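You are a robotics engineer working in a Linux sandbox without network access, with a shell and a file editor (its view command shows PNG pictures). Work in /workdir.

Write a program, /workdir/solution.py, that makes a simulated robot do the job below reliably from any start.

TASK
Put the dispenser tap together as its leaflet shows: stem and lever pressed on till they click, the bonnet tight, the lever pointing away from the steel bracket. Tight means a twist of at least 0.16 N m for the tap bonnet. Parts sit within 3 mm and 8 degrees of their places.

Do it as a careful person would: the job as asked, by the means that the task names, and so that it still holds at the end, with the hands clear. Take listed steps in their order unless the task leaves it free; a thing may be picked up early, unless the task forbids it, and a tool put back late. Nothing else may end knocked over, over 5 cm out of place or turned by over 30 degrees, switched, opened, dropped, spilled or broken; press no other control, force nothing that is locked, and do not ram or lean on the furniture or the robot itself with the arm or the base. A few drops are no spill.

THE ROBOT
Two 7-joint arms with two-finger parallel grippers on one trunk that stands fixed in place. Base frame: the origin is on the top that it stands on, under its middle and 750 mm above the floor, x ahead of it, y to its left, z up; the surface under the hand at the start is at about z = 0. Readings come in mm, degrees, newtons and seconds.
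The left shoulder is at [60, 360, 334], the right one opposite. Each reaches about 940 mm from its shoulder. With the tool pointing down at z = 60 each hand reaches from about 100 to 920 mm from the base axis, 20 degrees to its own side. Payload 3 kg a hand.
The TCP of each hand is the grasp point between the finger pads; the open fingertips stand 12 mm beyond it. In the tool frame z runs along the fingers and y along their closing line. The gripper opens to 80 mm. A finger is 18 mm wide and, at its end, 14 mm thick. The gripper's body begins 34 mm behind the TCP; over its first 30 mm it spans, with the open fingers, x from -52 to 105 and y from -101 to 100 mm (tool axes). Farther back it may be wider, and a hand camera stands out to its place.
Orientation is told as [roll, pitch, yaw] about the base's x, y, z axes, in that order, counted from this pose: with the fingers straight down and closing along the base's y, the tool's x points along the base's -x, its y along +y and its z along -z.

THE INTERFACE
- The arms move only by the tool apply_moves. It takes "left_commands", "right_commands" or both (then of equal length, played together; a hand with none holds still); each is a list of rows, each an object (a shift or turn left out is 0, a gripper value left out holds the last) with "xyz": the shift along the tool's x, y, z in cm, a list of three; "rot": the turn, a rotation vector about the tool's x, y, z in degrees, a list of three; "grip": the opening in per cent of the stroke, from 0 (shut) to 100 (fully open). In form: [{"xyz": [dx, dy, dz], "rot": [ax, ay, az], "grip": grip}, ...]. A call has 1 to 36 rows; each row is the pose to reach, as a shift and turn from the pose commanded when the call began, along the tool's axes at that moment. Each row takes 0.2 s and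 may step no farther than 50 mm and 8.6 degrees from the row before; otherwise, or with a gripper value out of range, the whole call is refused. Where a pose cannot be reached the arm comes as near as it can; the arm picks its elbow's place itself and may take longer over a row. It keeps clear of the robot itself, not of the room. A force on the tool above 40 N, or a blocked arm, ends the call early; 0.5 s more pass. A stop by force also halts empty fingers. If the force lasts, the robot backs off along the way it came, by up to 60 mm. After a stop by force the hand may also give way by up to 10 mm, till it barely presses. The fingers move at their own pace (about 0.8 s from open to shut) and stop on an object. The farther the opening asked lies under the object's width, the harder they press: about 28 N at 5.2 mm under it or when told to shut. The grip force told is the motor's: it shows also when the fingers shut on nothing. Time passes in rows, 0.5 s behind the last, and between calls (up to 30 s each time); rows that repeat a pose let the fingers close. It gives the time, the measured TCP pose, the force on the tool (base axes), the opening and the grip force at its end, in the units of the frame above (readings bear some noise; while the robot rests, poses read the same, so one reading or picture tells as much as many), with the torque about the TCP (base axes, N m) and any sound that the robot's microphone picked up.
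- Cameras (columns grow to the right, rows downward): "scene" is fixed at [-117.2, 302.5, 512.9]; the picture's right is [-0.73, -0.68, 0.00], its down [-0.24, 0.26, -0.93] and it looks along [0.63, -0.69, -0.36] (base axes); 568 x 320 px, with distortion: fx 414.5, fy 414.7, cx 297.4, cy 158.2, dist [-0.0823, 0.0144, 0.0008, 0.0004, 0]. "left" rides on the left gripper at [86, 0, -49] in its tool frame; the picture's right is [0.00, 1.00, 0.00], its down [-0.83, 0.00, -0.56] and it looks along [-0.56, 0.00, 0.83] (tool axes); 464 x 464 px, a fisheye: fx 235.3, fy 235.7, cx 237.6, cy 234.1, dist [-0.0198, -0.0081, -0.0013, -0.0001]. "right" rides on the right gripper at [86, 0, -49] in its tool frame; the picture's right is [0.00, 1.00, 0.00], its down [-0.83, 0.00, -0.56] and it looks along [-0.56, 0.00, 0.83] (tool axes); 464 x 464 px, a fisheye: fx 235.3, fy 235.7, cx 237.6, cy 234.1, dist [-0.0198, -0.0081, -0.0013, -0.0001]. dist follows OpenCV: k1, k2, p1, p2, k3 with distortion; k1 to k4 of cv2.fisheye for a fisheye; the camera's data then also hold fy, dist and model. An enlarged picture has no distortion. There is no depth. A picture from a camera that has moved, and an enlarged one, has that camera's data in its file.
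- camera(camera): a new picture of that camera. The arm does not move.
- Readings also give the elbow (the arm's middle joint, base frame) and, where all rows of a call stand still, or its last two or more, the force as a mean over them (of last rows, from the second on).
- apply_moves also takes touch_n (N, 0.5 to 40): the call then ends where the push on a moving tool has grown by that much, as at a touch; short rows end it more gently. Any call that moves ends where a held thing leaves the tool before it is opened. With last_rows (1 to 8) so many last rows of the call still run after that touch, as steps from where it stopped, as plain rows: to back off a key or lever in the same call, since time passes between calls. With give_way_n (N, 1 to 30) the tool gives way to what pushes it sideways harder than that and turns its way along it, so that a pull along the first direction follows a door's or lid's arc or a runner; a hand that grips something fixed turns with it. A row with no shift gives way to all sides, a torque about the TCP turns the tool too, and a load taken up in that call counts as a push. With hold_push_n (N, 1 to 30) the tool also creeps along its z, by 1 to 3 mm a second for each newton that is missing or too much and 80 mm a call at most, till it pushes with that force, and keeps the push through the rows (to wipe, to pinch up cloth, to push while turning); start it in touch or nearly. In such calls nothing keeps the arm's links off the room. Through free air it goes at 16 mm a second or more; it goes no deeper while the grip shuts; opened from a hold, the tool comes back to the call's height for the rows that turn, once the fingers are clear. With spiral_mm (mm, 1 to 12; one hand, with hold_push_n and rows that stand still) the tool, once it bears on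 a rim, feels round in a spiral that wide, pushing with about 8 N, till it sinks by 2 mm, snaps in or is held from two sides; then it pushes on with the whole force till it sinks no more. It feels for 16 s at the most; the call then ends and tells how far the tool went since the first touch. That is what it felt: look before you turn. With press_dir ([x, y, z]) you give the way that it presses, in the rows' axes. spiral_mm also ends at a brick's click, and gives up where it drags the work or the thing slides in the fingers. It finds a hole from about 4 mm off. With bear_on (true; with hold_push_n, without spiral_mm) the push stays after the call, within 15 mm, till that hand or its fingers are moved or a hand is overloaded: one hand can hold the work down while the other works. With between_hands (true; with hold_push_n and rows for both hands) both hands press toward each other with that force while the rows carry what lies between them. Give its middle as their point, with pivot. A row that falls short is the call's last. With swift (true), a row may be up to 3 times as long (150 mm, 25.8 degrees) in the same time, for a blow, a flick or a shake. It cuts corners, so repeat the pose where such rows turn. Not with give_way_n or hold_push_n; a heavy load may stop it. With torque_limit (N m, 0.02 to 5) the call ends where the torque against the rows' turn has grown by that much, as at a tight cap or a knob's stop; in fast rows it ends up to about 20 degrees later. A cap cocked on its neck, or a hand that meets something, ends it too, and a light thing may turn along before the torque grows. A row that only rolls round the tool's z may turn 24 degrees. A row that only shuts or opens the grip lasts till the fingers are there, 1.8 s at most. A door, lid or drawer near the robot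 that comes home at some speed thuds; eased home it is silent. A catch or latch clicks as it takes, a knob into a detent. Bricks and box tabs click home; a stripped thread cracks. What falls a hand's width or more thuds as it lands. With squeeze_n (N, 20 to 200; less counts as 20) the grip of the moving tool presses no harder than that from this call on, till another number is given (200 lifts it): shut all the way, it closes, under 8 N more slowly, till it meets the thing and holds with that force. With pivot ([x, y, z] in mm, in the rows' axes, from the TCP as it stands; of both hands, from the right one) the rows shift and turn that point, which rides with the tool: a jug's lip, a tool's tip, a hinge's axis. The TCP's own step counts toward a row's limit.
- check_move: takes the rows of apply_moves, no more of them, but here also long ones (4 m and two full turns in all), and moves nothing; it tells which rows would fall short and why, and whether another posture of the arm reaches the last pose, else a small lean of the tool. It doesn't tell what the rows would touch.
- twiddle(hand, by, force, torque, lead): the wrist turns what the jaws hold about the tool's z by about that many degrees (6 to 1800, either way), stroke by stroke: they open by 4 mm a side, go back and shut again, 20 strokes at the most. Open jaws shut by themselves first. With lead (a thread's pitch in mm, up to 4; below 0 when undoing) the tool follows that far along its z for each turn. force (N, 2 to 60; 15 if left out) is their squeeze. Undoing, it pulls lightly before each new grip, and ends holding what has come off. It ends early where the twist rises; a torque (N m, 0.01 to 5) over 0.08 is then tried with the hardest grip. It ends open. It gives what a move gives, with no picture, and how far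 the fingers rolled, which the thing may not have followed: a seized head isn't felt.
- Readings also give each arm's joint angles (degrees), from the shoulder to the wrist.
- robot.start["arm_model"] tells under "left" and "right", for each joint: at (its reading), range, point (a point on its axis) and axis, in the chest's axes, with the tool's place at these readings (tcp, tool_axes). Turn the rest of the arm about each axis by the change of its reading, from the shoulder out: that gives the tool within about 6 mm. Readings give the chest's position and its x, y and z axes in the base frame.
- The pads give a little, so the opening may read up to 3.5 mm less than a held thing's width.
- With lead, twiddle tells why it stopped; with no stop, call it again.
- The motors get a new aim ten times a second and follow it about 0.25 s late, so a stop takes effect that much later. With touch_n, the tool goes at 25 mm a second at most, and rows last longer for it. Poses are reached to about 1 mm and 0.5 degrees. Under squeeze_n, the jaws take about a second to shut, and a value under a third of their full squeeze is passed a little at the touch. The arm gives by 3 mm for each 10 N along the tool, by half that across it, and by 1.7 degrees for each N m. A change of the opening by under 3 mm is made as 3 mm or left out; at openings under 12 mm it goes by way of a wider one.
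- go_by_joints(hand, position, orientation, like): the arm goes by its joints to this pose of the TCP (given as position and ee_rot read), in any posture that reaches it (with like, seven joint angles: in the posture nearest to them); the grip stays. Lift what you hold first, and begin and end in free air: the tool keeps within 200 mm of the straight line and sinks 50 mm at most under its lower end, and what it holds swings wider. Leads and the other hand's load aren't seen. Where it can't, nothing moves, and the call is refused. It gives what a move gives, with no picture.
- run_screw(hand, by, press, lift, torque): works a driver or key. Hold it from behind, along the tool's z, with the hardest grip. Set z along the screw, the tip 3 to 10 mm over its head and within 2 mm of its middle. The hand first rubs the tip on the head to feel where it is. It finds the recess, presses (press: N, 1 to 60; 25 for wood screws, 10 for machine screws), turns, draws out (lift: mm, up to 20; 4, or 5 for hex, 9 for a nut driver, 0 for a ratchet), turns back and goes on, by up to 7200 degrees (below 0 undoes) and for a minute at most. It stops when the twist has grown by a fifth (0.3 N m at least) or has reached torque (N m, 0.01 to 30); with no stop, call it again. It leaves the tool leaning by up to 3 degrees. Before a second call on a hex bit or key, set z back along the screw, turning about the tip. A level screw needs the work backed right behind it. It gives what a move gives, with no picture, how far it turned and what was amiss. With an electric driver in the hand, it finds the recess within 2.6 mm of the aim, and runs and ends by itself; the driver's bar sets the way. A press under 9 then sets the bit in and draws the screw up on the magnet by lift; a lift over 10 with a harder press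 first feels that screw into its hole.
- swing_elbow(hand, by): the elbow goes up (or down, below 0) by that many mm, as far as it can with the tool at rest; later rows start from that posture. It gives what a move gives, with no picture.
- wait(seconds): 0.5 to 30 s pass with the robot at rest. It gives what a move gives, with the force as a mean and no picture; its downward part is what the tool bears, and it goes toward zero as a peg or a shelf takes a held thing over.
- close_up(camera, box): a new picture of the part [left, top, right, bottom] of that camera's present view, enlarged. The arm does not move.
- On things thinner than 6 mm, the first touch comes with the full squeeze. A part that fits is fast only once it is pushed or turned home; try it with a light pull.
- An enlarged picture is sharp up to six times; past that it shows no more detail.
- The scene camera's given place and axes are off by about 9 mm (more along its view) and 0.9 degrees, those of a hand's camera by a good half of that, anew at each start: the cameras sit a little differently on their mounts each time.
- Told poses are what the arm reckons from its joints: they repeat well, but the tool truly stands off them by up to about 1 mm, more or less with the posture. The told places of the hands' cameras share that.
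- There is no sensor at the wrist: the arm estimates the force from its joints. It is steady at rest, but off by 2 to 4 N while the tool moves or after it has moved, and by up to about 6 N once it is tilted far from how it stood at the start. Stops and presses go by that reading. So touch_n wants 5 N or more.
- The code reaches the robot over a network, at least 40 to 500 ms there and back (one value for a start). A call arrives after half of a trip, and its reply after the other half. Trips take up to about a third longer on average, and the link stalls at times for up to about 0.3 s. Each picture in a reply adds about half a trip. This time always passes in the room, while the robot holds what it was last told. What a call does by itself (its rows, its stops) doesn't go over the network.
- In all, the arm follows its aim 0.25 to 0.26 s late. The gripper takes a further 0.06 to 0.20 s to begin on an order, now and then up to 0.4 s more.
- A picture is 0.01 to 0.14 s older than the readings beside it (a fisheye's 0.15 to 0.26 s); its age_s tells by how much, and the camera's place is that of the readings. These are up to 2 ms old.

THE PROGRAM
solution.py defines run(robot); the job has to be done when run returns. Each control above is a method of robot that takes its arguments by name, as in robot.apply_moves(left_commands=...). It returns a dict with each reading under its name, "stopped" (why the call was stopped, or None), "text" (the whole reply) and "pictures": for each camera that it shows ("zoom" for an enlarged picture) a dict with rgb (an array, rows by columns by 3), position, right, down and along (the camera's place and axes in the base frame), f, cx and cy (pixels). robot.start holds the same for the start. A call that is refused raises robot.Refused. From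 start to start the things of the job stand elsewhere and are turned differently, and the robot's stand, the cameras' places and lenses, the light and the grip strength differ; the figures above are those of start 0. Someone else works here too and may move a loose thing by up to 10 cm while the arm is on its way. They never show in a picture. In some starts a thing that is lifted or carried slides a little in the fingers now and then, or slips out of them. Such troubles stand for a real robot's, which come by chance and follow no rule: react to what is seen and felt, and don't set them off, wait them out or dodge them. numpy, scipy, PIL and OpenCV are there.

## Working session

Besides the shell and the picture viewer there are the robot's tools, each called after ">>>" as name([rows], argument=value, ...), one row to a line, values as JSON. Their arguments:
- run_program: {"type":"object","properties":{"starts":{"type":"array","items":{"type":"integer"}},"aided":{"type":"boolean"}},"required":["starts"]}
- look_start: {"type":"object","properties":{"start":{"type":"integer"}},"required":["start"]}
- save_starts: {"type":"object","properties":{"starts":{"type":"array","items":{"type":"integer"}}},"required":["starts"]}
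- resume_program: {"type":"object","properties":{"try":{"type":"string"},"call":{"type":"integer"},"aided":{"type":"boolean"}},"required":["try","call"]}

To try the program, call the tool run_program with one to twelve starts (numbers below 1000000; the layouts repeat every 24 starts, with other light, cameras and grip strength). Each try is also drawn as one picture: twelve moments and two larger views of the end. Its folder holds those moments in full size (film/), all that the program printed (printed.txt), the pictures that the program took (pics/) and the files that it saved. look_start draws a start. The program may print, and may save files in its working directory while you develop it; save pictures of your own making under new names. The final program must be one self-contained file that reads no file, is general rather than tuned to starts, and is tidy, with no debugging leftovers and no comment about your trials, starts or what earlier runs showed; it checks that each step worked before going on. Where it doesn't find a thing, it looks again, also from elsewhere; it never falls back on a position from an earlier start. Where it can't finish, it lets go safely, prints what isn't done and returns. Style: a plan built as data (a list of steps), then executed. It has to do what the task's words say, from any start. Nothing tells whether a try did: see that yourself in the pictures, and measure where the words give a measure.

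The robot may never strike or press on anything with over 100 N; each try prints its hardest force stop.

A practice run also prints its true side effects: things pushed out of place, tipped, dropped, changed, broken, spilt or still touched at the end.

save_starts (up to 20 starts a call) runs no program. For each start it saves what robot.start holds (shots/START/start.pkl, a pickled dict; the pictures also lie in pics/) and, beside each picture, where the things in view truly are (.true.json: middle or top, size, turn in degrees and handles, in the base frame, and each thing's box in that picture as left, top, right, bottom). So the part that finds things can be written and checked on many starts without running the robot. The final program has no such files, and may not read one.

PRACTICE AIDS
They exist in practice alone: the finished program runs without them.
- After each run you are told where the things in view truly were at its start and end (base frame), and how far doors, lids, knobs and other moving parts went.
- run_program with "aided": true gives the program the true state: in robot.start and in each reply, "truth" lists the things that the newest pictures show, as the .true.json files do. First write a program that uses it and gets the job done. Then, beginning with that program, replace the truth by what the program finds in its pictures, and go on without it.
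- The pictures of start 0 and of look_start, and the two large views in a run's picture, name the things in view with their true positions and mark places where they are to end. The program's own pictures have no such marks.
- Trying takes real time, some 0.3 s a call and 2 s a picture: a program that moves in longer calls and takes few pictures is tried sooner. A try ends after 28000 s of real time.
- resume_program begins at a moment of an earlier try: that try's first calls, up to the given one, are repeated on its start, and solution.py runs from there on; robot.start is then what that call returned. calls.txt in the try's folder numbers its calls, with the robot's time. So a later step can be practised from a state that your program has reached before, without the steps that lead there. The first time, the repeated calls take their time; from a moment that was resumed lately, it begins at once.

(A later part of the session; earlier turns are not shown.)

```bash
cd /workdir; ls; ls src runs; wc -l src/*.py *.py
```

```text
ba.py
ba2.py
dev.py
ex1.py
ex2.py
ex3.py
geo.py
lib0.py
mont.py
padfit.py
padfit2.py
pics
runs
shapefit.py
shots
solution.py
src
start0
tab.py
v
runs:
002_start1
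004_start0
005_start0
006_start0
007_start6
007_start8
007_start9
008_start8
008_start9
009_start1
009_start11
009_start16
009_start3

src:
a_core.py
c_vision.py
  143 src/a_core.py
  168 src/c_vision.py
   47 ba.py
   52 ba2.py
   24 dev.py
   19 ex1.py
   19 ex2.py
   39 ex3.py
   31 geo.py
   58 lib0.py
   17 mont.py
   23 padfit.py
   36 padfit2.py
   77 shapefit.py
   97 solution.py
   16 tab.py
  866 total
```

```bash
cd /workdir; cat src/a_core.py src/c_vision.py
```

```text
"""Assembles the dispenser tap: seal cup, stem, spring, bonnet, lever.

Lengths are mm, angles degrees, poses 4x4 matrices in the robot's base frame.
"""
import itertools

import cv2
import numpy as np
from scipy import ndimage
from scipy.spatial import ConvexHull
from scipy.spatial.transform import Rotation

X, Y, Z = np.eye(3)


class Failed(Exception):
    """A step did not work out."""


# ---------------------------------------------------------------- geometry

def unit(v):
    v = np.asarray(v, float)
    return v / np.maximum(np.linalg.norm(v, axis=-1, keepdims=True), 1e-12)


def turn(vector):
    return Rotation.from_rotvec(np.asarray(vector, float), degrees=True).as_matrix()


def turn_of(matrix):
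    return Rotation.from_matrix(matrix).as_rotvec(degrees=True)


def pose(place=(0, 0, 0), axes=np.eye(3)):
    out = np.eye(4)
    out[:3, :3], out[:3, 3] = axes, place
    return out


def inverse(frame):
    return pose(-frame[:3, :3].T @ frame[:3, 3], frame[:3, :3].T)


def carry(frame, points):
    return np.asarray(points, float) @ frame[:3, :3].T + frame[:3, 3]


def shifted(frame, by):
    return pose(frame[:3, 3] + by, frame[:3, :3])


def nudged(frame, step):
    """The pose shifted by step[:3] and turned by step[3:] about its own origin (outer axes)."""
    return pose(frame[:3, 3] + step[:3], turn(step[3:]) @ frame[:3, :3])


def angle(a, b):
    return float(np.degrees(np.arccos(np.clip(unit(a) @ unit(b), -1, 1))))


def swing(a, b):
    """The smallest turn that takes direction a to direction b."""
    axis = np.cross(a, b)
    if np.linalg.norm(axis) < 1e-9:
        axis = np.cross(a, X if abs(unit(a)[0]) < 0.9 else Y)
    return turn(unit(axis) * angle(a, b))


def heading(yaw):
    return np.array([np.cos(np.radians(yaw)), np.sin(np.radians(yaw)), 0.0])


def yaw_of(v):
    return float(np.degrees(np.arctan2(v[1], v[0])))


def wrap(degrees):
    return (degrees + 180) % 360 - 180


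def box(xs, ys, zs):
    return np.array(list(itertools.product(xs, ys, zs)), float)


def lathe(*profile, sides=40):
    """Points of a round body about z, from (radius, height) pairs."""
    a = np.arange(sides) * 2 * np.pi / sides
    return np.vstack([np.c_[r * np.cos(a), r * np.sin(a), np.full(sides, z)] for r, z in profile])


class Shape:
    """A union of convex solids, each given by points, with samples along its edges."""

    def __init__(self, *clouds, spacing=None):
        self.clouds = [np.asarray(c, float) for c in clouds]
        self.points = np.vstack(self.clouds)
        hulls = [ConvexHull(c) for c in self.clouds]
        self.planes = [np.unique(h.equations.round(4) + 0.0, axis=0) for h in hulls]
        if spacing:
            self._sample_edges(hulls, spacing)

    def _sample_edges(self, hulls, spacing):
        rows = []
        for index, hull in enumerate(hulls):
            for face, neighbours in enumerate(hull.neighbors):
                for k, other in enumerate(neighbours):
                    n1, n2 = hull.equations[face, :3], hull.equations[other, :3]
                    if other < face or n1 @ n2 > 0.99999:
                        continue
                    a, b = hull.points[np.delete(hull.simplices[face], k)]
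                    length = np.linalg.norm(b - a)
                    count = int(np.ceil(length / spacing))
                    rows += [[*(a + (b - a) * (i + 0.5) / count), *((b - a) / length), *n1, *n2,
                              length / count, index] for i in range(count)]
        rows = np.array(rows)
        self.at, self.along, self.n1, self.n2 = (rows[:, i:i + 3] for i in (0, 3, 6, 9))
        self.length, self.owner = rows[:, 12], rows[:, 13]
        self.sharp = (self.n1 * self.n2).sum(1) < 0.88

    def distance(self, points):
        """A lower bound on each point's distance from the shape; below zero inside."""
        return np.min([(points @ p[:, :3].T + p[:, 3]).max(-1) for p in self.planes], axis=0)

    def hides(self, eye, points, owner=None):
        """Which of the points cannot be seen from the eye."""
        hidden = np.zeros(len(points), bool)
        for index, p in enumerate(self.planes):
            start = p[:, :3] @ eye + p[:, 3] + 0.02
            slope = (points - eye) @ p[:, :3].T
            t = -start / np.where(abs(slope) < 1e-9, 1e-9, slope)
            enter = np.where(slope < 0, t, 0).max(1)
            leave = np.where(slope >= 0, t, 1).min(1)
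            cut = enter < np.minimum(leave, 1)
            hidden |= cut if owner is None else cut & (owner != index)
        return hidden

    def edges_from(self, eye):
        """Indices of the edge samples that show from the eye."""
        sight = eye - self.at
        front1, front2 = (self.n1 * sight).sum(1) > 0, (self.n2 * sight).sum(1) > 0
        shown = np.flatnonzero((front1 != front2) | (self.sharp & front1))
        return shown[~self.hides(eye, self.at[shown], self.owner[shown])]


# ---------------------------------------------------------------- fitting shapes to pictures

class View:
    """A picture with the pose of its camera and the shapes known to stand in the way."""

    def __init__(self, picture, camera, blockers=()):
        self.rgb, self.camera, self.blockers = picture["rgb"], camera, list(blockers)
        self.eye = camera[:3, 3]
        self.f, self.centre = picture["f"], np.array([picture["cx"], picture["cy"]])
        self.fisheye = picture["dist"] if picture.get("model") == "fisheye" else None
        self.smooth = cv2.GaussianBlur(self.rgb.astype(np.float32), (0, 0), 1.2)
        self.slopes = [cv2.Sobel(self.smooth, cv2.CV_32F, *d) / 8 for d in ((1, 0), (0, 1))]
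        self.grain = max(float(np.percentile(np.linalg.norm(self.slopes[0], axis=2), 40)), 0.15)

    def project(self, points):
        v = (np.asarray(points, float) - self.eye) @ self.camera[:3, :3]
        if self.fisheye is None:
            return self.centre + self.f * v[..., :2] / np.maximum(v[..., 2:], 1e-3)
        t = np.arctan2(np.linalg.norm(v[..., :2], axis=-1, keepdims=True), v[..., 2:])
        t = t * (1 + sum(k * t ** (2 * i + 2) for i, k in enumerate(self.fisheye)))
        return self.centre + self.f * t * unit(v[..., :2])

    def shows(self, points, border=4):
        pixels = self.project(points)
        shown = ((pixels > border) & (pixels < np.array(self.rgb.shape[1::-1]) - 1 - border)).all(-1)
        for shape, frame in self.blockers:
            back = inverse(frame)
            shown[shown] = ~shape.hides(carry(back, self.eye), carry(back, points[shown]))
        return shown

    def scale(self, point):
        """Pixels to the millimetre at that point."""
        return self.f / np.linalg.norm(point - self.eye)

    def trace(self, points, along):
        """Pixels and unit normals of edges that pass through the points."""
        pixels = self.project(points)
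        step = (self.project(points + 0.1 * along) - pixels) * 10
        return pixels, unit(step) @ np.array([[0.0, 1], [-1, 0]]), np.linalg.norm(step, axis=-1)

    def edge_strength(self, pixels, normals, offsets):
        """How strongly an edge shows across each normal at each offset, in units of the grain."""
        tangents = normals @ np.array([[0.0, 1], [-1, 0]])
        line = pixels[:, None] + offsets[:, None] * normals[:, None]
        gx, gy = (sum(sample(slope, line + k * tangents[:, None]) for k in (-2.5, 0, 2.5)) / 3
                  for slope in self.slopes)
        across, lengthwise = (np.linalg.norm(gx * d[:, :1, None] + gy * d[:, 1:, None], axis=-1)
                              for d in (normals, tangents))
        return np.maximum(across - lengthwise, 0) / self.grain

    def nearest_edges(self, pixels, normals, reach):
        """The offset of the likeliest edge along each normal, and how clear it is (0 to 1)."""
        offsets = np.arange(-np.ceil(reach) - 1, np.ceil(reach) + 1.5)
        strength = self.edge_strength(pixels, normals, offsets)
        before, here, after = strength[:, :-2], strength[:, 1:-1], strength[:, 2:]
        clear = clearness(here) * (here >= np.maximum(before, after))
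        rank = clear * here ** 0.25 * np.exp(-0.5 * (offsets[1:-1] / reach) ** 2)
        best = np.arange(len(pixels)), rank.argmax(1)
        bend = np.maximum(2 * here[best] - before[best] - after[best], 1e-6)
        between = np.clip((after[best] - before[best]) / (2 * bend), -0.5, 0.5)
        return offsets[1:-1][best[1]] + between, clear[best]


def sample(image, pixels):
    pixels = np.ascontiguousarray(pixels, np.float32)
    return cv2.remap(image, pixels, None, cv2.INTER_LINEAR, borderMode=cv2.BORDER_REPLICATE)


def clearness(strength):
    return np.clip((strength - 0.8) / 2.2, 0, 1)


def visible_edges(shape, view, frame):
    """Points, directions and lengths (shape's frame) of the edges that the view should show."""
    shown = shape.edges_from(carry(inverse(frame), view.eye))
    shown = shown[view.shows(carry(frame, shape.at[shown]))]
    return shape.at[shown], shape.along[shown], shape.length[shown]


def fit(edges, views, frame, stiffness, reaches, anchor=None):
    """Moves a model till its edges lie on those in the views; gives the pose and the share that fits.

    edges(view, frame) lists the model's edges. stiffness (6x6) holds the pose to the anchor.
    reaches are the distances searched in turn.
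    """
    anchor = frame if anchor is None else anchor
    support = 0.0
    for reach in reaches:
        slopes, gaps, weights, widths, total, fitting = [], [], [], [], 1e-9, 0.0
        for view in views:
            points, along, length = edges(view, frame)
            if len(points) < 4:
                continue
            points = carry(frame, points)
            scale = view.scale(frame[:3, 3])
            pixels, normals, stretch = view.trace(points, along @ frame[:3, :3].T)
            offset, clear = view.nearest_edges(pixels, normals, max(reach * scale, 2))
            pull = np.stack([((view.project(points + 0.1 * e) - pixels) * normals).sum(1) * 10 / scale
                             for e in np.eye(3)], 1)
            length = length * stretch / scale
            slopes.append(np.c_[pull, np.radians(np.cross(points - frame[:3, 3], pull))])
            gaps.append(offset / scale)
            weights.append(length * clear * min(scale, 8) ** 2 / 25)
            widths.append(np.full(len(points), max(0.4 * reach, 0.8 / scale)))
            total += length.sum()
            fitting += (length * clear * (abs(offset) < max(1.5, 0.3 * scale))).sum()
        support = fitting / total
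        if not slopes:
            break
        slopes, gaps, weights, widths = map(np.concatenate, (slopes, gaps, weights, widths))
        drift = np.r_[frame[:3, 3] - anchor[:3, 3], turn_of(frame[:3, :3] @ anchor[:3, :3].T)]
        step = np.zeros(6)
        for _ in range(4):
            trust = 4 * weights / (1 + ((gaps - slopes @ step) / widths) ** 2)
            normal = (slopes.T * trust) @ slopes + stiffness + np.diag([0.3] * 3 + [0.01] * 3)
            step = np.linalg.solve(normal, slopes.T @ (trust * gaps) - stiffness @ drift)
        frame = nudged(frame, step)
    return frame, support


def springs(*spreads):
    """Stiffness that lets a pose stray by about so many mm (three) and degrees (three)."""
    return np.diag(1 / np.square(spreads))


def edge_cells(view, size):
    """For eight directions, whether an edge shows in or next to each cell of that many pixels."""
    gx, gy = view.slopes
    directions = np.arange(8) * np.pi / 8
    slopes = [np.linalg.norm(gx * np.cos(a) + gy * np.sin(a), axis=2) for a in directions]
    width = int(size) | 1
    cells = []
    for k in range(8):
        found = clearness((slopes[k] - 1.5 * slopes[(k + 4) % 8]) / view.grain)
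        found = cv2.dilate(cv2.blur(found, (3, 3)), np.ones((width, width), np.uint8))
        found = cv2.resize(found, None, fx=1 / size, fy=1 / size, interpolation=cv2.INTER_AREA)
        cells.append(np.pad(0.5 * found + 0.5 * cv2.dilate(found, np.ones((3, 3), np.uint8)), 1))
    return np.array(cells)


def search(shape, views, frames, shifts, step, keep):
    """Tries each pose at each shift against the views' edges; gives the few best poses."""
    centre = np.mean([f[:3, 3] for f in frames], axis=0) + shifts.mean(0)
    sizes = [max(step * v.scale(centre), 1.0) for v in views]
    maps = [edge_cells(v, s) for v, s in zip(views, sizes)]
    best = []
    for frame in frames:
        frame, score = shifted(frame, shifts.mean(0)), np.zeros(len(shifts))
        for view, size, cells in zip(views, sizes, maps):
            points, along, length = visible_edges(shape, view, frame)
            if len(points) < 4:
                continue
            pixels, normals, stretch = view.trace(carry(frame, points), along @ frame[:3, :3].T)
            length = np.cumsum(length * stretch) / view.scale(centre)
            some = np.searchsorted(length, (np.arange(90) + 0.5) * length[-1] / 90)
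            direction = np.round(np.arctan2(normals[some, 1], normals[some, 0]) * 8 / np.pi).astype(int) % 8
            moved = view.project(frame[:3, 3] + shifts - shifts.mean(0)) - view.project(frame[:3, 3])
            at = np.clip(((pixels[some] + moved[:, None] + 0.5) / size + 1).astype(int), 0, cells.shape[1] - 1)
            score += (cells[direction, at[..., 1], at[..., 0]].mean(1) - 0.45) * length[-1]
        best.append((score.max(), shifted(frame, shifts[score.argmax()] - shifts.mean(0))))
    return [frame for _, frame in sorted(best, key=lambda b: -b[0])[:keep]]


def grid(span, step, heights=(0,)):
    side = np.arange(-span, span + step / 2, step)
    return box(side, side, heights)
```

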